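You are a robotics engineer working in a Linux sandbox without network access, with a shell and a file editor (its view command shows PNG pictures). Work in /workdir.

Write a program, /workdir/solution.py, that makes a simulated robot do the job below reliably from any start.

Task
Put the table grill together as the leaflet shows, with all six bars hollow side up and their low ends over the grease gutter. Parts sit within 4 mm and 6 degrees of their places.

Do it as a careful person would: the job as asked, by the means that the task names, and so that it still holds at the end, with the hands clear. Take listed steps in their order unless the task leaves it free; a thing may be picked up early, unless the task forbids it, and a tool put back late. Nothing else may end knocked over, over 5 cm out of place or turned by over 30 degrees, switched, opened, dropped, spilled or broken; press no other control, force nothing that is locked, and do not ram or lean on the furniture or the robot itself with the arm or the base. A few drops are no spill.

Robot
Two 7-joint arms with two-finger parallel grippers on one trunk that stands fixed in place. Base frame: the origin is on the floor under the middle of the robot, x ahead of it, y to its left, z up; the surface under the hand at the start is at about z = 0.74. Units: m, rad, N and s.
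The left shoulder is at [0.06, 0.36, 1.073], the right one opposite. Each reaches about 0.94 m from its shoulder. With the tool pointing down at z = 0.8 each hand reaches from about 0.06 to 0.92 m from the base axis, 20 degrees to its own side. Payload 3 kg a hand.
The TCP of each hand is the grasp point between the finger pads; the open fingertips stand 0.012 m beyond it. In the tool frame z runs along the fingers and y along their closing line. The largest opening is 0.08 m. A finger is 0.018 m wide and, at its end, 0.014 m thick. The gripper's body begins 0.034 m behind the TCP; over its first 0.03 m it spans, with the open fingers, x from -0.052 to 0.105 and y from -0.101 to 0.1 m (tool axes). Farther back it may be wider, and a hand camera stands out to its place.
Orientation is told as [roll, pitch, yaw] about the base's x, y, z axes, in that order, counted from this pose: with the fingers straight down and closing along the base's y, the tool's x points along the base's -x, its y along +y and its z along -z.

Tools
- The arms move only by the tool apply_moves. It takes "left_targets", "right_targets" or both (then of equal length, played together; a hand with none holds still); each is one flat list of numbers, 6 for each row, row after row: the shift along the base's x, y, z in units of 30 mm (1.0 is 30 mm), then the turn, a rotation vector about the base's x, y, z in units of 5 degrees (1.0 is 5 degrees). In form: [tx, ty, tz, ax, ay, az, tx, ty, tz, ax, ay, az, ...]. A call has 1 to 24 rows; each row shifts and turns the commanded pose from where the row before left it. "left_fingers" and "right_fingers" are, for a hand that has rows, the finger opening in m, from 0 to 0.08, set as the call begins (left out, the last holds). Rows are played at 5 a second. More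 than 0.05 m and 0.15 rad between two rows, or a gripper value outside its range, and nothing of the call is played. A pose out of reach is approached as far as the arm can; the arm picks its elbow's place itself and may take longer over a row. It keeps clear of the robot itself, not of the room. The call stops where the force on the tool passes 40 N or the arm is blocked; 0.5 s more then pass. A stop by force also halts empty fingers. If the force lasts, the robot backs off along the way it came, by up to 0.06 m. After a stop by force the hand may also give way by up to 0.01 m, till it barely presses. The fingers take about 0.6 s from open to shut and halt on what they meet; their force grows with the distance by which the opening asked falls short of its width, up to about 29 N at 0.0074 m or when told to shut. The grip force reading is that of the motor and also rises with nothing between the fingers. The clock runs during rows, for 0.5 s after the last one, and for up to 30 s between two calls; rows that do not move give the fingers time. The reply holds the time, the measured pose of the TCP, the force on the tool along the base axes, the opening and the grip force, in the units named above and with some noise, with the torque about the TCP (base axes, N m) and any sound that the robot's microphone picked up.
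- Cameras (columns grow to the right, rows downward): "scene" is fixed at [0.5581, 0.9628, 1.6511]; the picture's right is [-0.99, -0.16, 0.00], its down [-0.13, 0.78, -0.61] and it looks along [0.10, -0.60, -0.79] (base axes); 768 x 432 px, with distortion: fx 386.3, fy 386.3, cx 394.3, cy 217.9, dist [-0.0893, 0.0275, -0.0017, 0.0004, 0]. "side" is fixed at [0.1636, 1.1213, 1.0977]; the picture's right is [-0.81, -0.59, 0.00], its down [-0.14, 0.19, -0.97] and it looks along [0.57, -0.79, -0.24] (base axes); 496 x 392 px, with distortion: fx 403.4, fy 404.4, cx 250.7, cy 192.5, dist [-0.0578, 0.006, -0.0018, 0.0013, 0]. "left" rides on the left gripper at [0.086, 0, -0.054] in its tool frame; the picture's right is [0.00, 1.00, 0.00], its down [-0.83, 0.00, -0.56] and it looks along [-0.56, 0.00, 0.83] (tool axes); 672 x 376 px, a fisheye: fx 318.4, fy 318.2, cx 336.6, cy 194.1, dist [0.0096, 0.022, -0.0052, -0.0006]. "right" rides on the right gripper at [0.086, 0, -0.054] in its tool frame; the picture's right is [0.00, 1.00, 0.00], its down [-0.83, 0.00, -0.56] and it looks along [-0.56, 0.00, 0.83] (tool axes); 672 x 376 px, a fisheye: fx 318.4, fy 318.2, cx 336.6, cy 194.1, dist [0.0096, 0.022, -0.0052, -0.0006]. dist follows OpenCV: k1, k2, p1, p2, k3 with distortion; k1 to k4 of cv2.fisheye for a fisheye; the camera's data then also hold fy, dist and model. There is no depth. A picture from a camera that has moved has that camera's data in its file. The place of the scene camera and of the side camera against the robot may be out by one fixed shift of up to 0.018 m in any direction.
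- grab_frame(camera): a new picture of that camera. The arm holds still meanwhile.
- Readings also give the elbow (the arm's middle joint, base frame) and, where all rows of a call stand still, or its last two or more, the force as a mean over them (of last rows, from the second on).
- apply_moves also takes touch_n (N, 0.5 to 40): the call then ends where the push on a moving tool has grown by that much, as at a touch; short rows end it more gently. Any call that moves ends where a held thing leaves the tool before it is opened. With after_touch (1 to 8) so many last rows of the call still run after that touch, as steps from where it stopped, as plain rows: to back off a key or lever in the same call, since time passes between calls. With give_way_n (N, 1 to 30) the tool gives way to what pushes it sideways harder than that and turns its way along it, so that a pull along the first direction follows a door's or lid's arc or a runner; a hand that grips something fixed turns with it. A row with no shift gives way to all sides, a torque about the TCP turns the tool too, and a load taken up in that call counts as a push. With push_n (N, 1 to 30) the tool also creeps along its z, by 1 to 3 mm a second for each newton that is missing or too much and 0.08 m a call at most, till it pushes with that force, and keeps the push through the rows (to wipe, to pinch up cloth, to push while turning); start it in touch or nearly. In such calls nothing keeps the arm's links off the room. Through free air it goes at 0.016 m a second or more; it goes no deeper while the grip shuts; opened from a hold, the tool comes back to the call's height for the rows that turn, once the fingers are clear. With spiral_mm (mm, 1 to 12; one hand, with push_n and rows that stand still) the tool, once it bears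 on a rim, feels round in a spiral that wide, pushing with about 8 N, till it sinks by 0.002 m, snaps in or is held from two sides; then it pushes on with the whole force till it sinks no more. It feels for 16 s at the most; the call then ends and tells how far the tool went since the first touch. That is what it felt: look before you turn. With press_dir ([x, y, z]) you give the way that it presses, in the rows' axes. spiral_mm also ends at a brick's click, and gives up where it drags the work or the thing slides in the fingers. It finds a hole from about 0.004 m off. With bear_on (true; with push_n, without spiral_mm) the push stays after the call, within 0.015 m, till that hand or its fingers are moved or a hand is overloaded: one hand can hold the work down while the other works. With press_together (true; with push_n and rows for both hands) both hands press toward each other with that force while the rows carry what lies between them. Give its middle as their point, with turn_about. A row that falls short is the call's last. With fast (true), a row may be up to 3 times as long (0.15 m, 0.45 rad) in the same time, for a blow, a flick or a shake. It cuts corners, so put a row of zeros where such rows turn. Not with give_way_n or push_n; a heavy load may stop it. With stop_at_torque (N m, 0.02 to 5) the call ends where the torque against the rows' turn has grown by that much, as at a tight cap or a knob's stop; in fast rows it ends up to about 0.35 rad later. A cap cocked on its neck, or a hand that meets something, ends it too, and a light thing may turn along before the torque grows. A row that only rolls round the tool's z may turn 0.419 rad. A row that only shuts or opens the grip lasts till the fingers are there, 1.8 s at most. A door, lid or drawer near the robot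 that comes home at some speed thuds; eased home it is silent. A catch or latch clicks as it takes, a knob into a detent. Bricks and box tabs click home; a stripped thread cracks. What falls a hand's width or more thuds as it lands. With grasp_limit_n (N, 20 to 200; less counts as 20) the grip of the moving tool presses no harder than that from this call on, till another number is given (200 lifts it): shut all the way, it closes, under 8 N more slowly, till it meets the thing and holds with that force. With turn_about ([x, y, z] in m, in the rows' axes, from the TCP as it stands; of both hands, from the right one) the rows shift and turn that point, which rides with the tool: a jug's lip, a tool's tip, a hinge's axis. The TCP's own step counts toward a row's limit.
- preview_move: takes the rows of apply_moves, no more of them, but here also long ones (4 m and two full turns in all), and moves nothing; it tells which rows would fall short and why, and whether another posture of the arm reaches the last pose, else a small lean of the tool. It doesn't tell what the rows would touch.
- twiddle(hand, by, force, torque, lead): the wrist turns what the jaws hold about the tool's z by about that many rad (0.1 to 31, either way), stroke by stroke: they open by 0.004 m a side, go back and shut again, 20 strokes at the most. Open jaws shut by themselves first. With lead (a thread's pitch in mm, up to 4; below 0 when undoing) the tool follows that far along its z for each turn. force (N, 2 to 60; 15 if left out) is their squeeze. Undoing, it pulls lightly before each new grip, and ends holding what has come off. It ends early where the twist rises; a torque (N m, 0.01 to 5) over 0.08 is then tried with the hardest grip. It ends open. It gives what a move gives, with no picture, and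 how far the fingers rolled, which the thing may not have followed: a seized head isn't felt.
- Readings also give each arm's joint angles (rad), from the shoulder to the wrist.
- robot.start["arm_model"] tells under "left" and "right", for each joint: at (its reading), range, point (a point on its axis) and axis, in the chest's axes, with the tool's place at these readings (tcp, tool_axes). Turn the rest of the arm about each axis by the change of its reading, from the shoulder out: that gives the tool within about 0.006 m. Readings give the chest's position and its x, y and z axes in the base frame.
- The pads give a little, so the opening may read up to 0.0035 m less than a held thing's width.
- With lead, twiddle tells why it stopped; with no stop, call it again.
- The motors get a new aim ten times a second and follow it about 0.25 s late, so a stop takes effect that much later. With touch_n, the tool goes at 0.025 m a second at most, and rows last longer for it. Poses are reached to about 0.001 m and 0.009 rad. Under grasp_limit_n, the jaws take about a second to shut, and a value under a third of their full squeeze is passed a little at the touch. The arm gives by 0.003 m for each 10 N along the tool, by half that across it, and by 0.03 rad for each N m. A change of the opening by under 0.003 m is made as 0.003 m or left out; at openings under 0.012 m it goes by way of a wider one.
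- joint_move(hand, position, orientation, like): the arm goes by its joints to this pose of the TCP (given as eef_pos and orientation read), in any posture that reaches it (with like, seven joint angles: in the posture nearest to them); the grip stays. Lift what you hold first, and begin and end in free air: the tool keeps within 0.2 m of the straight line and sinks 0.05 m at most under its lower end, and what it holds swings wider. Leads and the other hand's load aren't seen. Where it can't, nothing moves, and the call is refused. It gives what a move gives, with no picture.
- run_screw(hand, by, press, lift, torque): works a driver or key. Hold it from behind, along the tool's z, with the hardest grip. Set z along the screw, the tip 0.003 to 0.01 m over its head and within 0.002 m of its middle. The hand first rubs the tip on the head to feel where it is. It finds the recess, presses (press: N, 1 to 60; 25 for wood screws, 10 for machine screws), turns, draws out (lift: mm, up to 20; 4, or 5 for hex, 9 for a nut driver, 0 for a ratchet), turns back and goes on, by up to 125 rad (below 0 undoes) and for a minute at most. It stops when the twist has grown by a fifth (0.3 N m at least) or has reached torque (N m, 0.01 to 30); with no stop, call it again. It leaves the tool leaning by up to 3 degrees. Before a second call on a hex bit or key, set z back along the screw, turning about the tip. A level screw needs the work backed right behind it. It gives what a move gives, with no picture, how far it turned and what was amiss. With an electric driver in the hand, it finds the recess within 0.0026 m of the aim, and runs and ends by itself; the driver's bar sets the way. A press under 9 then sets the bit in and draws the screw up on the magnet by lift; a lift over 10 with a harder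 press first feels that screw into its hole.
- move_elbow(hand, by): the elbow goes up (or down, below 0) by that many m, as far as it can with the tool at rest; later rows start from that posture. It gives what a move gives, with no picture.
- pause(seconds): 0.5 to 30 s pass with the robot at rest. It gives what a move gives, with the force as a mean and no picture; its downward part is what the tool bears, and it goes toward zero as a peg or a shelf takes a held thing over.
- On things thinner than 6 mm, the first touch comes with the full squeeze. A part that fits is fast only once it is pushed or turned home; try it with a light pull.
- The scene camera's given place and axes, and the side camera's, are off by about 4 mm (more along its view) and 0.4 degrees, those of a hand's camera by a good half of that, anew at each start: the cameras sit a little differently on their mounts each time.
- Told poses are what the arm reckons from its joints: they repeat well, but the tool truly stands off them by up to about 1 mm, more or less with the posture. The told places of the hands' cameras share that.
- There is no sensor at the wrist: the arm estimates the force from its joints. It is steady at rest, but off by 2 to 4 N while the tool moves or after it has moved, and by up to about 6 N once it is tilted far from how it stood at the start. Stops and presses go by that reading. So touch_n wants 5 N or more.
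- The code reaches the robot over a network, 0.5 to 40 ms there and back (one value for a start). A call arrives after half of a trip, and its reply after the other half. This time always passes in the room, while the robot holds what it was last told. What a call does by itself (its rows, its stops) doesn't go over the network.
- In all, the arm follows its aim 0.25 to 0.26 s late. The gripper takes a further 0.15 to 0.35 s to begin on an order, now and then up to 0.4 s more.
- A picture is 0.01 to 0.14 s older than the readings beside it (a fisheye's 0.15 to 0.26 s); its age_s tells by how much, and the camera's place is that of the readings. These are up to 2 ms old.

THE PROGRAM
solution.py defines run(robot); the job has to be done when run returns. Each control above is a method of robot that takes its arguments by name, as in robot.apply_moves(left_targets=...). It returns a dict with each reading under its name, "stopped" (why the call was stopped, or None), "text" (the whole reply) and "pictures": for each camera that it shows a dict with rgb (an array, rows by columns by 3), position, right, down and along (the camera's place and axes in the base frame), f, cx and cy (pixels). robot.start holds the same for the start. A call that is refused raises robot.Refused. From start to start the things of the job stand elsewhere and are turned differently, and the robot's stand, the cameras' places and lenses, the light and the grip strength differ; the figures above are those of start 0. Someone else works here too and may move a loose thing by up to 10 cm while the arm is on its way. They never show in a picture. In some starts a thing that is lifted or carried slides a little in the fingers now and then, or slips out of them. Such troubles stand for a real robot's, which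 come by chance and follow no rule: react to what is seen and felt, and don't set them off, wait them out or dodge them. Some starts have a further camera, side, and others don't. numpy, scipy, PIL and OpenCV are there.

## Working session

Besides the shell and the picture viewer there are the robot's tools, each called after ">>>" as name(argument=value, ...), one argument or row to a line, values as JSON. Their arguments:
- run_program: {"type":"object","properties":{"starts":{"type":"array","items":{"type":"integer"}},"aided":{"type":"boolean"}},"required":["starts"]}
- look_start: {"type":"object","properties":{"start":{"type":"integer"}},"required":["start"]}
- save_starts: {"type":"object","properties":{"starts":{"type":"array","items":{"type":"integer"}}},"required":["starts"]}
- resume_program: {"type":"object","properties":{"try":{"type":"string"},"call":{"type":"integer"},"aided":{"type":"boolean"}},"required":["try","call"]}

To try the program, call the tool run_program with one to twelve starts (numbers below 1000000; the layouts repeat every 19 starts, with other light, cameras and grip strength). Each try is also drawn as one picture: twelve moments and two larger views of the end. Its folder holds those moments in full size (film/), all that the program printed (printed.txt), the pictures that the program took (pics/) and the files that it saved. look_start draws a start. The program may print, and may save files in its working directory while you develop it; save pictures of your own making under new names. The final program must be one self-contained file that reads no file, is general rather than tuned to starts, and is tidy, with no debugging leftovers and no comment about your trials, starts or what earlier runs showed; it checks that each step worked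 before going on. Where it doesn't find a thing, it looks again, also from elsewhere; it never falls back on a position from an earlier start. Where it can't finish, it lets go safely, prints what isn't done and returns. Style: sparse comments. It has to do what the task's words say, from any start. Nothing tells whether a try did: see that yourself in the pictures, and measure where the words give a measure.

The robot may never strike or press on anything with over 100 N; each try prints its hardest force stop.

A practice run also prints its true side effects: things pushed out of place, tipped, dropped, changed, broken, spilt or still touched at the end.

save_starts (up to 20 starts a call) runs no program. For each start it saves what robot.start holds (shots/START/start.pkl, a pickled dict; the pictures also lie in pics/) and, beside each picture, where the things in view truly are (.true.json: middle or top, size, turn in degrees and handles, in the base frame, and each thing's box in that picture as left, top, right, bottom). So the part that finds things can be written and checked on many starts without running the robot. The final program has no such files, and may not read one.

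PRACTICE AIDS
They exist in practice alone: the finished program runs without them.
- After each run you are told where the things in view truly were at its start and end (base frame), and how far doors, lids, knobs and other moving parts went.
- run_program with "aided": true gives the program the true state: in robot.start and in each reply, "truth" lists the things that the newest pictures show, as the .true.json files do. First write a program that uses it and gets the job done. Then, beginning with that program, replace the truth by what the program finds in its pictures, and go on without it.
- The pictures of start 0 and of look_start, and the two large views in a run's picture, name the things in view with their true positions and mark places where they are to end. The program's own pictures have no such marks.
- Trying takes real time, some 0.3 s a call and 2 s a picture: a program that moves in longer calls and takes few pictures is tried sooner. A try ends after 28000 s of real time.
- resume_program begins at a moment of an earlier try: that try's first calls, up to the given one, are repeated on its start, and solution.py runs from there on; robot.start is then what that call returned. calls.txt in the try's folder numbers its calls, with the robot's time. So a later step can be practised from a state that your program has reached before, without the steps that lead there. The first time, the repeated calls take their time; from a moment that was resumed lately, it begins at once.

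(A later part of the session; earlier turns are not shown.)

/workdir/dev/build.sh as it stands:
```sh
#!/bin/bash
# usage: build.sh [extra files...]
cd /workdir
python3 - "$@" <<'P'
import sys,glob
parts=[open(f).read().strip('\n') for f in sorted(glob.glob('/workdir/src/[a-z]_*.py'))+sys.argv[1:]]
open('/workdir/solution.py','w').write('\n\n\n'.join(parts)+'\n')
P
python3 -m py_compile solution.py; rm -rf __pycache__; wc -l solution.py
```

View /workdir/dev/ends037.png

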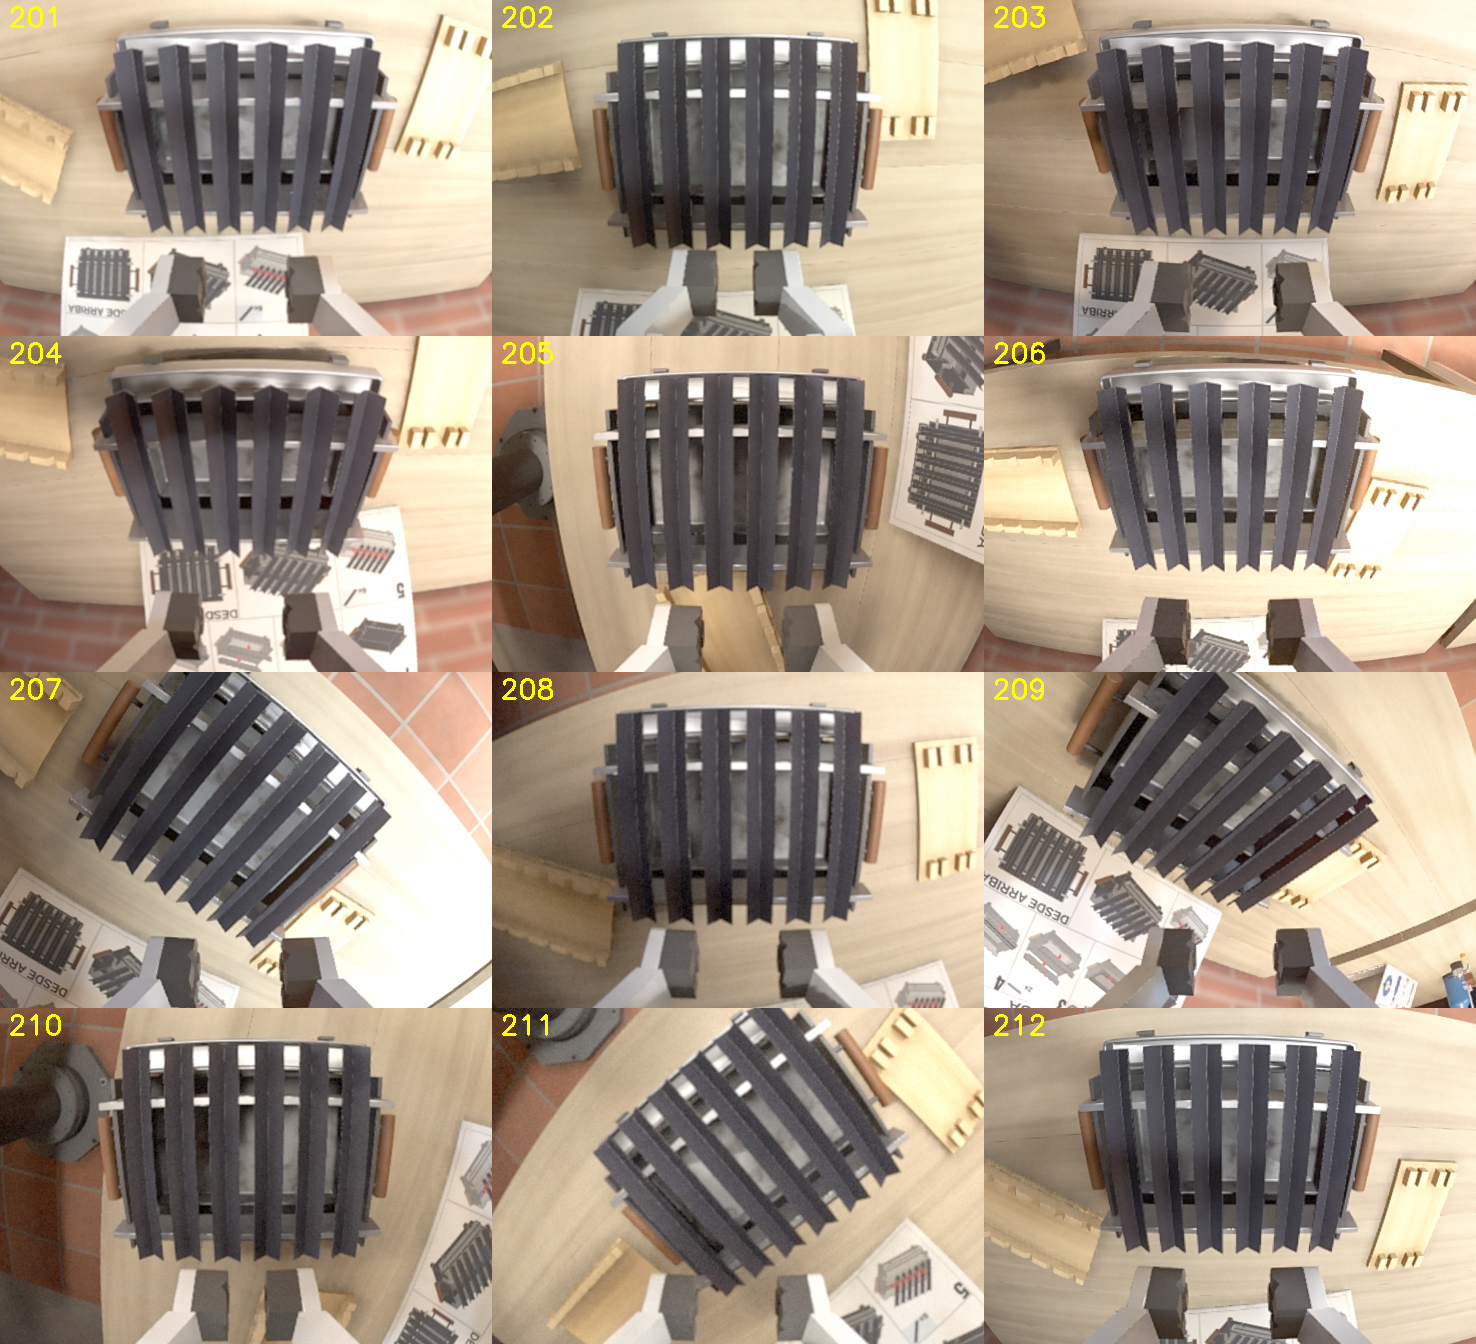

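>>> run_program(
  starts=[213,214,215,216,217,218,4019,51377,90210,314159,777001,999983],
)

```text
start 213: the program ran to its end; ended at 474 s after 247 calls; force stops 0; side effects: none; picture: runs/038_start213/film.png
truly, at the start (base frame, m): table brazier middle [0.778, 0.216, 0.789], turned -87.0 degrees; coal pan middle [0.781, 0.685, 0.754], turned 149.0 degrees; grease gutter middle [0.634, 0.341, 0.75], turned -92.0 degrees; notched rail middle [0.779, 0.533, 0.771], turned -1.0 degrees; notched rail middle [0.778, 0.483, 0.771], turned -1.0 degrees; grill bar middle [0.685, -0.012, 0.769], turned -68.0 degrees; grill bar middle [0.701, -0.049, 0.769], turned -68.0 degrees; grill bar middle [0.716, -0.086, 0.769], turned -68.0 degrees; grill bar middle [0.731, -0.123, 0.769], turned -68.0 degrees; grill bar middle [0.746, -0.16, 0.769], turned -68.0 degrees; grill bar middle [0.762, -0.197, 0.769], turned -68.0 degrees; notched block middle [0.723, -0.104, 0.754], turned -68.0 degrees; slotted block middle [0.778, 0.508, 0.752], turned -91.0 degrees
truly, at the end (base frame, m): table brazier middle [0.778, 0.216, 0.789], turned -87.0 degrees; coal pan middle [0.796, 0.217, 0.778], turned 94.0 degrees; grease gutter middle [0.697, 0.211, 0.808], turned -86.0 degrees; notched rail middle [0.736, 0.214, 0.823], turned -87.0 degrees; notched rail middle [0.856, 0.22, 0.831], turned -87.0 degrees; grill bar middle [0.785, 0.198, 0.846], turned -87.0 degrees; grill bar middle [0.782, 0.234, 0.846], turned 93.0 degrees; grill bar middle [0.78, 0.27, 0.846], turned -87.0 degrees; grill bar middle [0.778, 0.306, 0.846], turned -87.0 degrees; grill bar middle [0.789, 0.126, 0.846], turned -87.0 degrees; grill bar middle [0.786, 0.162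, 0.846], turned -87.0 degrees
The grill is put together.

start 214: the program ran to its end; ended at 539 s after 276 calls; force stops 0; side effects: none; picture: runs/038_start214/film.png
truly, at the start (base frame, m): table brazier middle [0.843, 0.012, 0.789], turned -92.0 degrees; coal pan middle [0.84, 0.482, 0.754], turned 8.0 degrees; grease gutter middle [0.638, 0.007, 0.75], turned 84.0 degrees; notched rail middle [0.794, 0.298, 0.771], turned 8.0 degrees; notched rail middle [0.8, 0.249, 0.771], turned 8.0 degrees; grill bar middle [0.786, -0.204, 0.769], turned -89.0 degrees; grill bar middle [0.786, -0.244, 0.769], turned -89.0 degrees; grill bar middle [0.787, -0.284, 0.769], turned -89.0 degrees; grill bar middle [0.788, -0.324, 0.769], turned -89.0 degrees; grill bar middle [0.789, -0.364, 0.769], turned -89.0 degrees; grill bar middle [0.79, -0.404, 0.769], turned -89.0 degrees; notched block middle [0.788, -0.304, 0.754], turned -89.0 degrees; slotted block middle [0.797, 0.273, 0.752], turned -82.0 degrees
truly, at the end (base frame, m): table brazier middle [0.663, 0.054, 0.789], turned -92.0 degrees; coal pan middle [0.682, 0.053, 0.778], turned 89.0 degrees; grease gutter middle [0.584, 0.056, 0.808], turned 89.0 degrees; notched rail middle [0.741, 0.052, 0.831], turned -92.0 degrees; notched rail middle [0.621, 0.056, 0.823], turned -92.0 degrees; grill bar middle [0.665, -0.036, 0.846], turned -92.0 degrees; grill bar middle [0.671, 0.144, 0.846], turned -92.0 degrees; grill bar middle [0.67, 0.108, 0.846], turned -92.0 degrees; grill bar middle [0.669, 0.072, 0.846], turned -92.0 degrees; grill bar middle [0.668, 0.036, 0.846], turned -92.0 degrees; grill bar middle [0.667, 0.0, 0.846], turned -92.0 degrees
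The grill is put together.

start 215: the program ran to its end; ended at 199 s after 79 calls; force stops 0; side effects: none; picture: runs/038_start215/film.png
truly, at the start (base frame, m): table brazier middle [0.789, 0.171, 0.789], turned -89.0 degrees; coal pan middle [0.681, 0.626, 0.754], turned -92.0 degrees; grease gutter middle [0.622, 0.167, 0.75], turned -78.0 degrees; notched rail middle [0.708, 0.441, 0.771], turned 5.0 degrees; notched rail middle [0.712, 0.391, 0.771], turned 5.0 degrees; grill bar middle [0.665, -0.055, 0.769], turned -78.0 degrees; grill bar middle [0.673, -0.095, 0.769], turned -78.0 degrees; grill bar middle [0.682, -0.134, 0.769], turned -78.0 degrees; grill bar middle [0.69, -0.173, 0.769], turned -78.0 degrees; grill bar middle [0.698, -0.212, 0.769], turned -78.0 degrees; grill bar middle [0.707, -0.251, 0.769], turned -78.0 degrees; notched block middle [0.686, -0.153, 0.754], turned -78.0 degrees; slotted block middle [0.71, 0.416, 0.752], turned -85.0 degrees
truly, at the end (base frame, m): table brazier middle [0.789, 0.171, 0.789], turned -89.0 degrees; coal pan middle [0.806, 0.172, 0.778], turned -89.0 degrees; grease gutter middle [0.677, 0.105, 0.75], turned -80.0 degrees; notched rail middle [0.747, 0.17, 0.823], turned -89.0 degrees; notched rail middle [0.712, 0.391, 0.771], turned 5.0 degrees; grill bar middle [0.665, -0.055, 0.769], turned -78.0 degrees; grill bar middle [0.673, -0.095, 0.769], turned -78.0 degrees; grill bar middle [0.682, -0.134, 0.769], turned -78.0 degrees; grill bar middle [0.69, -0.173, 0.769], turned -78.0 degrees; grill bar middle [0.698, -0.212, 0.769], turned -78.0 degrees; grill bar middle [0.707, -0.251, 0.769], turned -78.0 degrees
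Trying again: the gutter is no longer where it was.
Stopping: no arm can take a rail to its place.
Not in place: 1 x rail, 1 x gutter, 6 x bar

start 216: the program ran to its end; ended at 773 s after 377 calls; force stops 0; side effects: none; picture: runs/038_start216/film.png
truly, at the start (base frame, m): table brazier middle [0.899, 0.104, 0.789], turned -93.0 degrees; coal pan middle [0.833, 0.521, 0.754], turned 164.0 degrees; grease gutter middle [0.684, 0.273, 0.75], turned -99.0 degrees; notched rail middle [0.864, 0.37, 0.771], turned -4.0 degrees; notched rail middle [0.861, 0.32, 0.771], turned -4.0 degrees; grill bar middle [0.773, -0.115, 0.769], turned -98.0 degrees; grill bar middle [0.767, -0.155, 0.769], turned -98.0 degrees; grill bar middle [0.762, -0.194, 0.769], turned -98.0 degrees; grill bar middle [0.756, -0.234, 0.769], turned -98.0 degrees; grill bar middle [0.751, -0.274, 0.769], turned -98.0 degrees; grill bar middle [0.746, -0.313, 0.769], turned -98.0 degrees; notched block middle [0.759, -0.214, 0.754], turned -98.0 degrees
truly, at the end (base frame, m): table brazier middle [0.721, 0.122, 0.789], turned -93.0 degrees; coal pan middle [0.739, 0.12, 0.778], turned 88.0 degrees; grease gutter middle [0.64, 0.125, 0.808], turned 87.0 degrees; notched rail middle [0.799, 0.118, 0.831], turned -93.0 degrees; notched rail middle [0.679, 0.125, 0.823], turned -93.0 degrees; grill bar middle [0.773, -0.115, 0.769], turned -98.0 degrees; grill bar middle [0.767, -0.155, 0.769], turned -98.0 degrees; grill bar middle [0.762, -0.194, 0.769], turned -98.0 degrees; grill bar middle [0.757, -0.234, 0.769], turned -98.0 degrees; grill bar middle [0.752, -0.274, 0.769], turned -98.0 degrees; grill bar middle [0.75, -0.305, 0.773], turned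 -93.0 degrees
Trying again: the fingers did not get hold of the bar.
Trying again: the fingers did not get hold of the bar.
Trying again: the fingers did not get hold of the bar.
Trying again: the fingers did not get hold of the bar.
Trying again: the fingers did not get hold of the bar.
Trying again: the fingers did not get hold of the bar.
Trying again: the fingers did not get hold of the bar.
Trying again: the fingers did not get hold of the bar.
Trying again: the bar is no longer where it was.
Trying again: the bar is no longer where it was.
Trying again: the bar is no longer where it was.
Trying again: the bar is no longer where it was.
Trying again: the bar is no longer where it was.
Trying again: the bar is no longer where it was.
Trying again: the bar is no longer where it was.
Trying again: the bar is no longer where it was.
Stopping: too many steps went wrong.
Not in place: 6 x bar

start 217: the program ran to its end; ended at 508 s after 265 calls; force stops 0; side effects: none; picture: runs/038_start217/film.png
truly, at the start (base frame, m): table brazier middle [0.781, 0.201, 0.789], turned 0.0 degrees; coal pan middle [0.662, 0.708, 0.754], turned -67.0 degrees; grease gutter middle [0.711, 0.34, 0.75], turned -4.0 degrees; notched rail middle [0.785, 0.512, 0.771], turned 4.0 degrees; notched rail middle [0.788, 0.462, 0.771], turned 4.0 degrees; grill bar middle [0.639, -0.035, 0.769], turned -56.0 degrees; grill bar middle [0.661, -0.068, 0.769], turned -56.0 degrees; grill bar middle [0.683, -0.102, 0.769], turned -56.0 degrees; grill bar middle [0.706, -0.135, 0.769], turned -56.0 degrees; grill bar middle [0.728, -0.168, 0.769], turned -56.0 degrees; grill bar middle [0.75, -0.202, 0.769], turned -56.0 degrees; notched block middle [0.695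, -0.118, 0.754], turned -56.0 degrees; slotted block middle [0.786, 0.487, 0.752], turned -86.0 degrees
truly, at the end (base frame, m): table brazier middle [0.724, 0.144, 0.789], turned -1.0 degrees; coal pan middle [0.724, 0.161, 0.778], turned -1.0 degrees; grease gutter middle [0.723, 0.062, 0.808], turned 180.0 degrees; notched rail middle [0.723, 0.102, 0.823], turned 0.0 degrees; notched rail middle [0.724, 0.221, 0.831], turned -1.0 degrees; grill bar middle [0.814, 0.149, 0.846], turned 179.0 degrees; grill bar middle [0.778, 0.149, 0.846], turned -1.0 degrees; grill bar middle [0.742, 0.151, 0.846], turned 179.0 degrees; grill bar middle [0.634, 0.149, 0.846], turned -1.0 degrees; grill bar middle [0.67, 0.149, 0.846], turned -1.0 degrees; grill bar middle [0.706, 0.148, 0.846], turned -1.0 degrees
The grill is put together.

start 218: the program ran to its end; ended at 523 s after 270 calls; force stops 0; side effects: none; picture: runs/038_start218/film.png
truly, at the start (base frame, m): table brazier middle [0.813, 0.06, 0.789], turned -85.0 degrees; coal pan middle [0.749, 0.505, 0.754], turned 57.0 degrees; grease gutter middle [0.623, 0.169, 0.75], turned -86.0 degrees; notched rail middle [0.821, 0.329, 0.771], turned 6.0 degrees; notched rail middle [0.827, 0.279, 0.771], turned 6.0 degrees; grill bar middle [0.742, -0.182, 0.769], turned -95.0 degrees; grill bar middle [0.738, -0.222, 0.769], turned -95.0 degrees; grill bar middle [0.734, -0.262, 0.769], turned -95.0 degrees; grill bar middle [0.731, -0.301, 0.769], turned -95.0 degrees; grill bar middle [0.727, -0.341, 0.769], turned -95.0 degrees; grill bar middle [0.724, -0.381, 0.769], turned -95.0 degrees; notched block middle [0.733, -0.281, 0.754], turned -95.0 degrees
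truly, at the end (base frame, m): table brazier middle [0.694, 0.061, 0.789], turned -85.0 degrees; coal pan middle [0.711, 0.062, 0.778], turned 95.0 degrees; grease gutter middle [0.613, 0.053, 0.808], turned -84.0 degrees; notched rail middle [0.772, 0.067, 0.831], turned -85.0 degrees; notched rail middle [0.652, 0.057, 0.823], turned -85.0 degrees; grill bar middle [0.695, 0.115, 0.846], turned -85.0 degrees; grill bar middle [0.698, 0.079, 0.846], turned -85.0 degrees; grill bar middle [0.692, 0.151, 0.846], turned -85.0 degrees; grill bar middle [0.701, 0.043, 0.846], turned -85.0 degrees; grill bar middle [0.707, -0.029, 0.846], turned -85.0 degrees; grill bar middle [0.704, 0.007, 0.846], turned -85.0 degrees
The grill is put together.

start 4019: the program ran to its end; ended at 526 s after 271 calls; force stops 0; side effects: none; picture: runs/038_start4019/film.png
truly, at the start (base frame, m): table brazier middle [0.823, 0.221, 0.789], turned 80.0 degrees; coal pan middle [0.765, 0.692, 0.754], turned 153.0 degrees; grease gutter middle [0.646, 0.213, 0.75], turned -92.0 degrees; notched rail middle [0.751, 0.51, 0.771], turned 3.0 degrees; notched rail middle [0.753, 0.46, 0.771], turned 3.0 degrees; grill bar middle [0.791, -0.05, 0.769], turned -120.0 degrees; grill bar middle [0.771, -0.084, 0.769], turned -120.0 degrees; grill bar middle [0.751, -0.119, 0.769], turned -120.0 degrees; grill bar middle [0.731, -0.154, 0.769], turned -120.0 degrees; grill bar middle [0.711, -0.188, 0.769], turned -120.0 degrees; grill bar middle [0.691, -0.223, 0.769], turned -120.0 degrees; slotted block middle [0.752, 0.485, 0.752], turned -87.0 degrees; notched block middle [0.741, -0.136, 0.754], turned -120.0 degrees
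truly, at the end (base frame, m): table brazier middle [0.705, 0.208, 0.789], turned 81.0 degrees; coal pan middle [0.687, 0.21, 0.778], turned -99.0 degrees; grease gutter middle [0.786, 0.194, 0.808], turned -99.0 degrees; notched rail middle [0.628, 0.221, 0.831], turned -99.0 degrees; notched rail middle [0.746, 0.201, 0.823], turned -99.0 degrees; grill bar middle [0.713, 0.298, 0.846], turned -99.0 degrees; grill bar middle [0.707, 0.262, 0.846], turned -99.0 degrees; grill bar middle [0.701, 0.227, 0.846], turned -99.0 degrees; grill bar middle [0.696, 0.191, 0.846], turned -99.0 degrees; grill bar middle [0.684, 0.12, 0.846], turned -99.0 degrees; grill bar middle [0.691, 0.156, 0.846], turned -99.0 degrees
The grill is put together.

start 51377: the program ran to its end; ended at 587 s after 288 calls; force stops 0; side effects: none; picture: runs/038_start51377/film.png
truly, at the start (base frame, m): table brazier middle [0.752, 0.23, 0.789], turned -174.0 degrees; coal pan middle [0.796, 0.633, 0.754], turned -105.0 degrees; grease gutter middle [0.732, 0.046, 0.75], turned -179.0 degrees; notched rail middle [0.737, 0.452, 0.771], turned 1.0 degrees; notched rail middle [0.738, 0.402, 0.771], turned 1.0 degrees; grill bar middle [0.83, -0.066, 0.769], turned -88.0 degrees; grill bar middle [0.831, -0.106, 0.769], turned -88.0 degrees; grill bar middle [0.832, -0.146, 0.769], turned -88.0 degrees; grill bar middle [0.833, -0.186, 0.769], turned -88.0 degrees; grill bar middle [0.834, -0.226, 0.769], turned -88.0 degrees; grill bar middle [0.836, -0.266, 0.769], turned -88.0 degrees; notched block middle [0.833, -0.166, 0.754], turned -88.0 degrees
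truly, at the end (base frame, m): table brazier middle [0.68, 0.153, 0.789], turned -171.0 degrees; coal pan middle [0.683, 0.135, 0.778], turned -171.0 degrees; grease gutter middle [0.669, 0.233, 0.808], turned -171.0 degrees; notched rail middle [0.674, 0.194, 0.823], turned 9.0 degrees; notched rail middle [0.692, 0.075, 0.831], turned 9.0 degrees; grill bar middle [0.77, 0.161, 0.846], turned -171.0 degrees; grill bar middle [0.734, 0.156, 0.846], turned -171.0 degrees; grill bar middle [0.699, 0.15, 0.846], turned 9.0 degrees; grill bar middle [0.663, 0.145, 0.846], turned 9.0 degrees; grill bar middle [0.628, 0.139, 0.846], turned 9.0 degrees; grill bar middle [0.592, 0.134, 0.846], turned 9.0 degrees
The grill is put together.

start 90210: the program ran to its end; ended at 537 s after 273 calls; force stops 0; side effects: none; picture: runs/038_start90210/film.png
truly, at the start (base frame, m): table brazier middle [0.769, 0.052, 0.789], turned -92.0 degrees; coal pan middle [0.765, 0.523, 0.754], turned 100.0 degrees; grease gutter middle [0.581, 0.12, 0.75], turned 95.0 degrees; notched rail middle [0.803, 0.313, 0.771], turned 3.0 degrees; notched rail middle [0.805, 0.263, 0.771], turned 3.0 degrees; grill bar middle [0.758, -0.184, 0.769], turned -98.0 degrees; grill bar middle [0.753, -0.224, 0.769], turned -98.0 degrees; grill bar middle [0.747, -0.263, 0.769], turned -98.0 degrees; grill bar middle [0.742, -0.303, 0.769], turned -98.0 degrees; grill bar middle [0.737, -0.343, 0.769], turned -98.0 degrees; grill bar middle [0.731, -0.382, 0.769], turned -98.0 degrees; slotted block middle [0.804, 0.288, 0.752], turned -87.0 degrees; notched block middle [0.745, -0.283, 0.754], turned -98.0 degrees
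truly, at the end (base frame, m): table brazier middle [0.685, 0.086, 0.789], turned -90.0 degrees; coal pan middle [0.702, 0.086, 0.778], turned 90.0 degrees; grease gutter middle [0.604, 0.085, 0.808], turned 90.0 degrees; notched rail middle [0.763, 0.085, 0.831], turned -91.0 degrees; notched rail middle [0.642, 0.086, 0.823], turned -90.0 degrees; grill bar middle [0.69, -0.004, 0.846], turned -90.0 degrees; grill bar middle [0.69, 0.032, 0.846], turned -90.0 degrees; grill bar middle [0.69, 0.104, 0.846], turned -90.0 degrees; grill bar middle [0.69, 0.068, 0.846], turned -90.0 degrees; grill bar middle [0.691, 0.14, 0.846], turned -90.0 degrees; grill bar middle [0.691, 0.176, 0.846], turned -90.0 degrees
Trying again: the brazier is no longer where it was.
The grill is put together.

start 314159: the program ran to its end; ended at 347 s after 162 calls; force stops 0; side effects: none; picture: runs/038_start314159/film.png
truly, at the start (base frame, m): table brazier middle [0.818, 0.103, 0.789], turned -87.0 degrees; coal pan middle [0.717, 0.582, 0.754], turned 70.0 degrees; grease gutter middle [0.569, 0.17, 0.75], turned -92.0 degrees; notched rail middle [0.781, 0.374, 0.771], turned 9.0 degrees; notched rail middle [0.789, 0.325, 0.771], turned 9.0 degrees; grill bar middle [0.62, -0.106, 0.769], turned -78.0 degrees; grill bar middle [0.628, -0.145, 0.769], turned -78.0 degrees; grill bar middle [0.636, -0.185, 0.769], turned -78.0 degrees; grill bar middle [0.644, -0.224, 0.769], turned -78.0 degrees; grill bar middle [0.652, -0.263, 0.769], turned -78.0 degrees; grill bar middle [0.66, -0.302, 0.769], turned -78.0 degrees; notched block middle [0.64, -0.204, 0.754], turned -78.0 degrees; slotted block middle [0.785, 0.349, 0.752], turned -81.0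 degrees
truly, at the end (base frame, m): table brazier middle [0.718, 0.087, 0.789], turned -87.0 degrees; coal pan middle [0.736, 0.089, 0.778], turned 93.0 degrees; grease gutter middle [0.569, 0.17, 0.75], turned -92.0 degrees; notched rail middle [0.774, 0.434, 0.743], turned 8.0 degrees; notched rail middle [0.676, 0.086, 0.823], turned -87.0 degrees; grill bar middle [0.62, -0.106, 0.769], turned -78.0 degrees; grill bar middle [0.628, -0.145, 0.769], turned -78.0 degrees; grill bar middle [0.636, -0.185, 0.769], turned -78.0 degrees; grill bar middle [0.644, -0.224, 0.769], turned -78.0 degrees; grill bar middle [0.652, -0.263, 0.769], turned -78.0 degrees; grill bar middle [0.66, -0.302, 0.769], turned -78.0 degrees
Trying again: the coal pan is no longer where it was.
Trying again: the left arm was stopped on its way.
Trying again: the rail has left the fingers.
Stopping: the rail could not be found.
Not in place: 1 x rail, 1 x gutter, 6 x bar

start 777001: the program ran to its end; ended at 464 s after 240 calls; force stops 0; side effects: none; picture: runs/038_start777001/film.png
truly, at the start (base frame, m): table brazier middle [0.768, 0.149, 0.789], turned -179.0 degrees; coal pan middle [0.715, 0.683, 0.754], turned -110.0 degrees; grease gutter middle [0.665, 0.321, 0.75], turned -168.0 degrees; notched rail middle [0.666, 0.49, 0.771], turned 1.0 degrees; notched rail middle [0.667, 0.44, 0.771], turned 1.0 degrees; grill bar middle [0.731, -0.021, 0.769], turned -71.0 degrees; grill bar middle [0.744, -0.059, 0.769], turned -71.0 degrees; grill bar middle [0.757, -0.096, 0.769], turned -71.0 degrees; grill bar middle [0.77, -0.134, 0.769], turned -71.0 degrees; grill bar middle [0.783, -0.172, 0.769], turned -71.0 degrees; grill bar middle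 [0.796, -0.21, 0.769], turned -71.0 degrees; notched block middle [0.763, -0.115, 0.754], turned -71.0 degrees
truly, at the end (base frame, m): table brazier middle [0.768, 0.149, 0.789], turned -179.0 degrees; coal pan middle [0.768, 0.13, 0.778], turned -179.0 degrees; grease gutter middle [0.767, 0.23, 0.808], turned -179.0 degrees; notched rail middle [0.77, 0.071, 0.831], turned 1.0 degrees; notched rail middle [0.767, 0.191, 0.823], turned 1.0 degrees; grill bar middle [0.858, 0.146, 0.846], turned -179.0 degrees; grill bar middle [0.786, 0.144, 0.846], turned -179.0 degrees; grill bar middle [0.822, 0.145, 0.846], turned -179.0 degrees; grill bar middle [0.678, 0.14, 0.846], turned 1.0 degrees; grill bar middle [0.714, 0.142, 0.846], turned 1.0 degrees; grill bar middle [0.75, 0.143, 0.846], turned 1.0 degrees; slotted block middle [0.667, 0.465, 0.752], turned -89.0 degrees
The grill is put together.

start 999983: the program ran to its end; ended at 557 s after 305 calls; force stops 0; side effects: none; picture: runs/038_start999983/film.png
truly, at the start (base frame, m): table brazier middle [0.818, 0.103, 0.789], turned -87.0 degrees; coal pan middle [0.717, 0.582, 0.754], turned 70.0 degrees; grease gutter middle [0.569, 0.17, 0.75], turned -92.0 degrees; notched rail middle [0.781, 0.374, 0.771], turned 9.0 degrees; notched rail middle [0.789, 0.325, 0.771], turned 9.0 degrees; grill bar middle [0.62, -0.106, 0.769], turned -78.0 degrees; grill bar middle [0.628, -0.145, 0.769], turned -78.0 degrees; grill bar middle [0.636, -0.185, 0.769], turned -78.0 degrees; grill bar middle [0.644, -0.224, 0.769], turned -78.0 degrees; grill bar middle [0.652, -0.263, 0.769], turned -78.0 degrees; grill bar middle [0.66, -0.302, 0.769], turned -78.0 degrees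; notched block middle [0.64, -0.204, 0.754], turned -78.0 degrees; slotted block middle [0.785, 0.349, 0.752], turned -81.0 degrees
truly, at the end (base frame, m): table brazier middle [0.74, 0.087, 0.789], turned -87.0 degrees; coal pan middle [0.758, 0.089, 0.778], turned 93.0 degrees; grease gutter middle [0.659, 0.082, 0.808], turned -86.0 degrees; notched rail middle [0.818, 0.091, 0.831], turned -87.0 degrees; notched rail middle [0.698, 0.084, 0.823], turned -87.0 degrees; grill bar middle [0.74, 0.177, 0.846], turned -87.0 degrees; grill bar middle [0.742, 0.141, 0.846], turned -87.0 degrees; grill bar middle [0.751, -0.003, 0.846], turned -87.0 degrees; grill bar middle [0.748, 0.033, 0.846], turned -87.0 degrees; grill bar middle [0.746, 0.069, 0.846], turned -87.0 degrees; grill bar middle [0.744, 0.105, 0.846], turned -87.0 degrees
Trying again: the bar did not go home.
The grill is put together.
```

```bash
cd /workdir && ls runs/038_start216/pics | wc -l; ls runs/038_start216/pics | tail -45 | tr '\n' ' '; echo; sed -n 1,3p runs/038_start216/calls.txt | cut -c1-250; cat dev/mont.py; cat dev/show.py; cat dev/mkresume.py; cat dev/ctx.sh
```

```text
264
372_left.png 374_left.json 374_left.png 376_left.json 376_left.png 378_left.json 378_left.png 380_left.json 380_left.png 384_right.json 384_right.png 386_right.json 386_right.png 389_left.json 389_left.png 391_left.json 391_left.png 393_left.json 393_left.png 395_left.json 395_left.png 397_left.json 397_left.png 399_left.json 399_left.png 401_left.json 401_left.png 404_left.json 404_left.png 406_left.json 406_left.png 408_left.json 408_left.png 410_left.json 410_left.png 412_left.json 412_left.png 415_right.json 415_right.png 417_right.json 417_right.png 420_left.json 420_left.png 422_left.json 422_left.png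 
1 0.1 s grab_frame
2 0.1 s grab_frame
3 3.0 s apply_moves
import cv2,numpy as np,sys
def mont(files,cols,out,scale=1.0,labels=None):
    ims=[cv2.imread(f) if isinstance(f,str) else f for f in files]
    ims=[cv2.resize(i,None,fx=scale,fy=scale,interpolation=cv2.INTER_AREA if scale<1 else cv2.INTER_CUBIC) for i in ims]
    h=max(i.shape[0] for i in ims);w=max(i.shape[1] for i in ims)
    rows=(len(ims)+cols-1)//cols
    M=np.zeros((rows*h,cols*w,3),np.uint8)
    for k,i in enumerate(ims):
        r,c=divmod(k,cols);M[r*h:r*h+i.shape[0],c*w:c*w+i.shape[1]]=i
        if labels: cv2.putText(M,str(labels[k]),(c*w+5,r*h+20),0,0.6,(0,255,255),2)
    cv2.imwrite(out,M)
def gam(f,g=0.55):
    i=cv2.imread(f) if isinstance(f,str) else f
    return (255*(i/255.)**g).astype(np.uint8)
from lib import *
V=runviews(sys.argv[1]);ims=[];lab=[]
for a in sys.argv[2:]:
    i=int(a.rstrip('o'))
    items=[(SH[f['shape']],np.array(f['pose'])) for f in V.fits if f['views'][-1]==i and f['shape'] in SH] if a.endswith('o') else []
    ims.append(overlay(V[i],items,1.4,0.6));lab.append(a)
mont(ims,2,'m1.png',1,lab)
import sys,json,glob,pickle
d=glob.glob('/workdir/runs/'+sys.argv[1]+'*')[0];call=int(sys.argv[2])
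s=[x for x in json.load(open(d+'/snaps.json')) if x['call']<=call][-1]
n=int(d.split('start')[-1].split('_')[0])
st=pickle.load(open(f'/workdir/shots/{n%19}/start.pkl','rb'))
import numpy as np
def plain(x):
    if isinstance(x,dict): return {k:plain(v) for k,v in x.items()}
    if isinstance(x,(list,tuple,np.ndarray)): return [plain(v) for v in x]
    return x.item() if hasattr(x,'item') else x
s['extra']=s.get('extra') or {k:plain(st[k]) for k in ('arm_model','chest position')}
open('/workdir/exp/state.py','w').write('STATE='+repr(s)+'''
def restore(self):
    if not JOB: JOB.append(self)
    S=self.scene;S.front=tuple(STATE['front']);T=list(S.things);self.overview=True
    if not STATE.get('v'): T[1],T[2]=T[2],T[1]
    for a,m in zip(self.arms,STATE['mounts']): a.mount[:]=m
    for t,d in zip(T,STATE['things']):
        c=d['carrier'];t.seat=d['seat'] and np.array(d['seat']);t.place=d['place'];t.lost=d['lost']
        t.carrier=None if c is None else {a.name:a for a in self.arms}[c] if isinstance(c,str) else T[c]
    for k in ('goal','origin'):
        b=STATE.get(k)
        if b: setattr(self,k,Berth(np.array(b[0]),None if b[1] is None else T[b[1]],b[2]))
    self.arranged=True
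    if 'after_restore' in globals(): after_restore(self)
Job.survey=restore
_spy=Spy.__init__
def spy(s,r):
    _spy(s,r);s.start=dict(STATE['extra'],**r.start);NCALL[0]=%d
    s.start['pictures']={a:r.grab_frame(camera=a)['pictures'][a] for a in ('left','right')}
Spy.__init__=spy
'''%call)
print('snapshot at call',s['call'])
#!/bin/bash
# ctx.sh RUN PATTERN BEFORE AFTER [nth]
f=$(ls -d /workdir/runs/$1*)/trace.txt
n=$(grep -n -- "$2" $f | sed -n "${5:-1}p" | cut -d: -f1)
[ -z "$n" ] && echo none && exit
sed -n "$((n>$3?n-$3:1)),$((n+$4))p" $f | sed 's/ err \[.*//; s/  */ /g; s/the commanded pose.*//' | cut -c1-165
```

View /workdir/runs/038_start216/film.png

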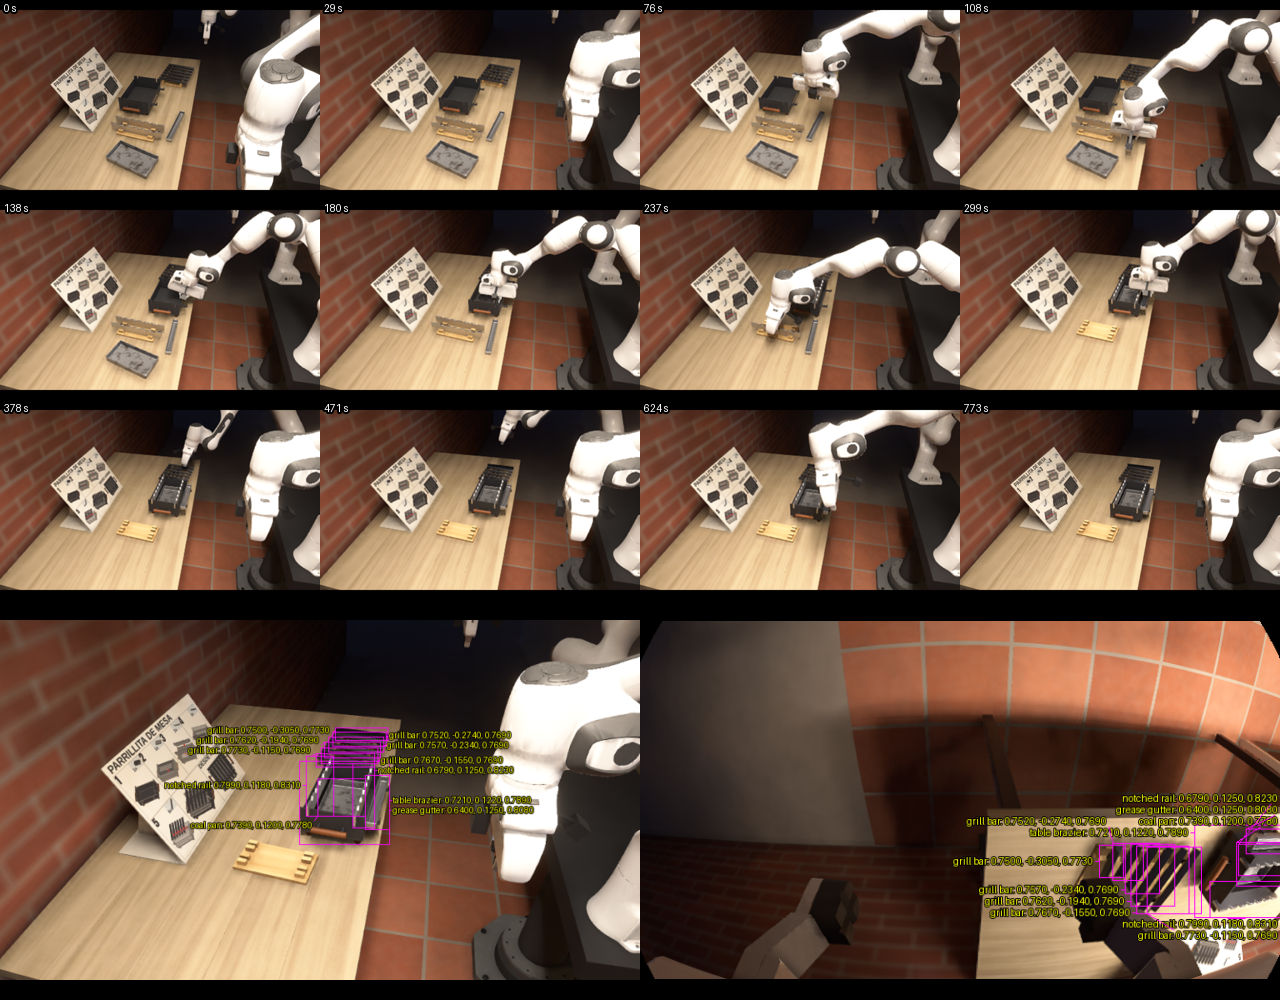

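```bash
cd /workdir && dev/build.sh exp/common.py exp/trace.py
```

```text
1583 solution.py
```

>>> run_program(
  starts=[216,215,314159,999983],
  aided=true,
)

```text
start 216: the program ran to its end; ended at 616 s after 291 calls; force stops 0; side effects: none; picture: runs/039_start216/film.png
truly, at the start (base frame, m): table brazier middle [0.899, 0.104, 0.789], turned -93.0 degrees; coal pan middle [0.833, 0.521, 0.754], turned 164.0 degrees; grease gutter middle [0.684, 0.273, 0.75], turned -99.0 degrees; notched rail middle [0.864, 0.37, 0.771], turned -4.0 degrees; notched rail middle [0.861, 0.32, 0.771], turned -4.0 degrees; grill bar middle [0.773, -0.115, 0.769], turned -98.0 degrees; grill bar middle [0.767, -0.155, 0.769], turned -98.0 degrees; grill bar middle [0.762, -0.194, 0.769], turned -98.0 degrees; grill bar middle [0.756, -0.234, 0.769], turned -98.0 degrees; grill bar middle [0.751, -0.274, 0.769], turned -98.0 degrees; grill bar middle [0.746, -0.313, 0.769], turned -98.0 degrees; notched block middle [0.759, -0.214, 0.754], turned -98.0 degrees
truly, at the end (base frame, m): table brazier middle [0.743, 0.089, 0.789], turned -92.0 degrees; coal pan middle [0.759, 0.089, 0.778], turned 88.0 degrees; grease gutter middle [0.662, 0.092, 0.808], turned 88.0 degrees; notched rail middle [0.82, 0.086, 0.831], turned -92.0 degrees; notched rail middle [0.701, 0.091, 0.823], turned -92.0 degrees; grill bar middle [0.773, -0.115, 0.769], turned -98.0 degrees; grill bar middle [0.767, -0.155, 0.769], turned -98.0 degrees; grill bar middle [0.762, -0.194, 0.769], turned -98.0 degrees; grill bar middle [0.757, -0.234, 0.769], turned -98.0 degrees; grill bar middle [0.755, -0.274, 0.769], turned -98.0 degrees; grill bar middle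 [0.749, -0.314, 0.769], turned -98.0 degrees
Trying again: the gutter has left the fingers.
Trying again: the gutter has left the fingers.
Trying again: the coal pan is no longer where it was.
Trying again: the fingers did not get hold of the bar.
Trying again: the fingers did not get hold of the bar.
Trying again: the fingers did not get hold of the bar.
Trying again: the fingers did not get hold of the bar.
Trying again: the fingers did not get hold of the bar.
Trying again: the fingers did not get hold of the bar.
Trying again: the fingers did not get hold of the bar.
Trying again: the fingers did not get hold of the bar.
Trying again: the fingers did not get hold of the bar.
Trying again: the fingers did not get hold of the bar.
Trying again: the fingers did not get hold of the bar.
Trying again: the fingers did not get hold of the bar.
Trying again: the fingers did not get hold of the bar.
Stopping: too many steps went wrong.
Not in place: 6 x bar
real 498 cpu 46

start 215: the program ran to its end; ended at 1360 s after 781 calls; force stops 0; side effects: none; picture: runs/039_start215/film.png
truly, at the start (base frame, m): table brazier middle [0.789, 0.171, 0.789], turned -89.0 degrees; coal pan middle [0.681, 0.626, 0.754], turned -92.0 degrees; grease gutter middle [0.622, 0.167, 0.75], turned -78.0 degrees; notched rail middle [0.708, 0.441, 0.771], turned 5.0 degrees; notched rail middle [0.712, 0.391, 0.771], turned 5.0 degrees; grill bar middle [0.665, -0.055, 0.769], turned -78.0 degrees; grill bar middle [0.673, -0.095, 0.769], turned -78.0 degrees; grill bar middle [0.682, -0.134, 0.769], turned -78.0 degrees; grill bar middle [0.69, -0.173, 0.769], turned -78.0 degrees; grill bar middle [0.698, -0.212, 0.769], turned -78.0 degrees; grill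 bar middle [0.707, -0.251, 0.769], turned -78.0 degrees; notched block middle [0.686, -0.153, 0.754], turned -78.0 degrees; slotted block middle [0.71, 0.416, 0.752], turned -85.0 degrees
truly, at the end (base frame, m): table brazier middle [0.609, 0.172, 0.789], turned -89.0 degrees; coal pan middle [0.631, 0.173, 0.778], turned -88.0 degrees; grease gutter middle [0.527, 0.17, 0.808], turned -89.0 degrees; notched rail middle [0.566, 0.172, 0.823], turned -89.0 degrees; notched rail middle [0.687, 0.173, 0.831], turned -89.0 degrees; grill bar middle [0.611, 0.263, 0.846], turned -89.0 degrees; grill bar middle [0.613, 0.227, 0.846], turned -89.0 degrees; grill bar middle [0.614, 0.191, 0.846], turned -89.0 degrees; grill bar middle [0.614, 0.155, 0.846], turned -89.0 degrees; grill bar middle [0.615, 0.119, 0.846], turned -89.0 degrees; grill bar middle [0.616, 0.083, 0.846], turned -89.0 degrees
Trying again: the rail did not go home.
Trying again: the rail did not go home.
Trying again: the rail did not go home.
Trying again: the rail did not go home.
Trying again: the rail did not go home.
Trying again: the rail did not go home.
Trying again: the rail did not go home.
Trying again: the brazier is no longer where it was.
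Trying again: the rail did not go home.
The grill is put together.
real 1429 cpu 111

start 314159: the program ran to its end; ended at 485 s after 253 calls; force stops 0; side effects: none; picture: runs/039_start314159/film.png
truly, at the start (base frame, m): table brazier middle [0.818, 0.103, 0.789], turned -87.0 degrees; coal pan middle [0.717, 0.582, 0.754], turned 70.0 degrees; grease gutter middle [0.569, 0.17, 0.75], turned -92.0 degrees; notched rail middle [0.781, 0.374, 0.771], turned 9.0 degrees; notched rail middle [0.789, 0.325, 0.771], turned 9.0 degrees; grill bar middle [0.62, -0.106, 0.769], turned -78.0 degrees; grill bar middle [0.628, -0.145, 0.769], turned -78.0 degrees; grill bar middle [0.636, -0.185, 0.769], turned -78.0 degrees; grill bar middle [0.644, -0.224, 0.769], turned -78.0 degrees; grill bar middle [0.652, -0.263, 0.769], turned -78.0 degrees; grill bar middle [0.66, -0.302, 0.769], turned -78.0 degrees; notched block middle [0.64, -0.204, 0.754], turned -78.0 degrees; slotted block middle [0.785, 0.349, 0.752], turned -81.0 degrees
truly, at the end (base frame, m): table brazier middle [0.739, 0.087, 0.789], turned -87.0 degrees; coal pan middle [0.757, 0.089, 0.778], turned 93.0 degrees; grease gutter middle [0.658, 0.082, 0.808], turned -86.0 degrees; notched rail middle [0.817, 0.092, 0.831], turned -87.0 degrees; notched rail middle [0.697, 0.085, 0.823], turned -87.0 degrees; grill bar middle [0.741, 0.141, 0.846], turned -87.0 degrees; grill bar middle [0.739, 0.177, 0.846], turned -87.0 degrees; grill bar middle [0.747, 0.033, 0.846], turned -87.0 degrees; grill bar middle [0.745, 0.069, 0.846], turned -87.0 degrees; grill bar middle [0.743, 0.105, 0.846], turned -87.0 degrees; grill bar middle [0.75, -0.002, 0.846],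 turned -87.0 degrees
The grill is put together.
real 410 cpu 39

start 999983: the program ran to its end; ended at 476 s after 252 calls; force stops 0; side effects: none; picture: runs/039_start999983/film.png
truly, at the start (base frame, m): table brazier middle [0.818, 0.103, 0.789], turned -87.0 degrees; coal pan middle [0.717, 0.582, 0.754], turned 70.0 degrees; grease gutter middle [0.569, 0.17, 0.75], turned -92.0 degrees; notched rail middle [0.781, 0.374, 0.771], turned 9.0 degrees; notched rail middle [0.789, 0.325, 0.771], turned 9.0 degrees; grill bar middle [0.62, -0.106, 0.769], turned -78.0 degrees; grill bar middle [0.628, -0.145, 0.769], turned -78.0 degrees; grill bar middle [0.636, -0.185, 0.769], turned -78.0 degrees; grill bar middle [0.644, -0.224, 0.769], turned -78.0 degrees; grill bar middle [0.652, -0.263, 0.769], turned -78.0 degrees; grill bar middle [0.66, -0.302, 0.769], turned -78.0 degrees; notched block middle [0.64, -0.204, 0.754], turned -78.0 degrees; slotted block middle [0.785, 0.349, 0.752], turned -81.0 degrees
truly, at the end (base frame, m): table brazier middle [0.738, 0.087, 0.789], turned -87.0 degrees; coal pan middle [0.757, 0.088, 0.778], turned 93.0 degrees; grease gutter middle [0.657, 0.082, 0.808], turned -87.0 degrees; notched rail middle [0.816, 0.09, 0.831], turned -87.0 degrees; notched rail middle [0.696, 0.085, 0.823], turned -87.0 degrees; grill bar middle [0.739, 0.177, 0.846], turned -87.0 degrees; grill bar middle [0.741, 0.141, 0.846], turned -87.0 degrees; grill bar middle [0.748, -0.003, 0.846], turned -87.0 degrees; grill bar middle [0.746, 0.033, 0.846], turned -87.0 degrees; grill bar middle [0.744, 0.069, 0.846], turned -87.0 degrees; grill bar middle [0.742, 0.105, 0.846], turned -87.0 degrees
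The grill is put together.
real 409 cpu 38
```

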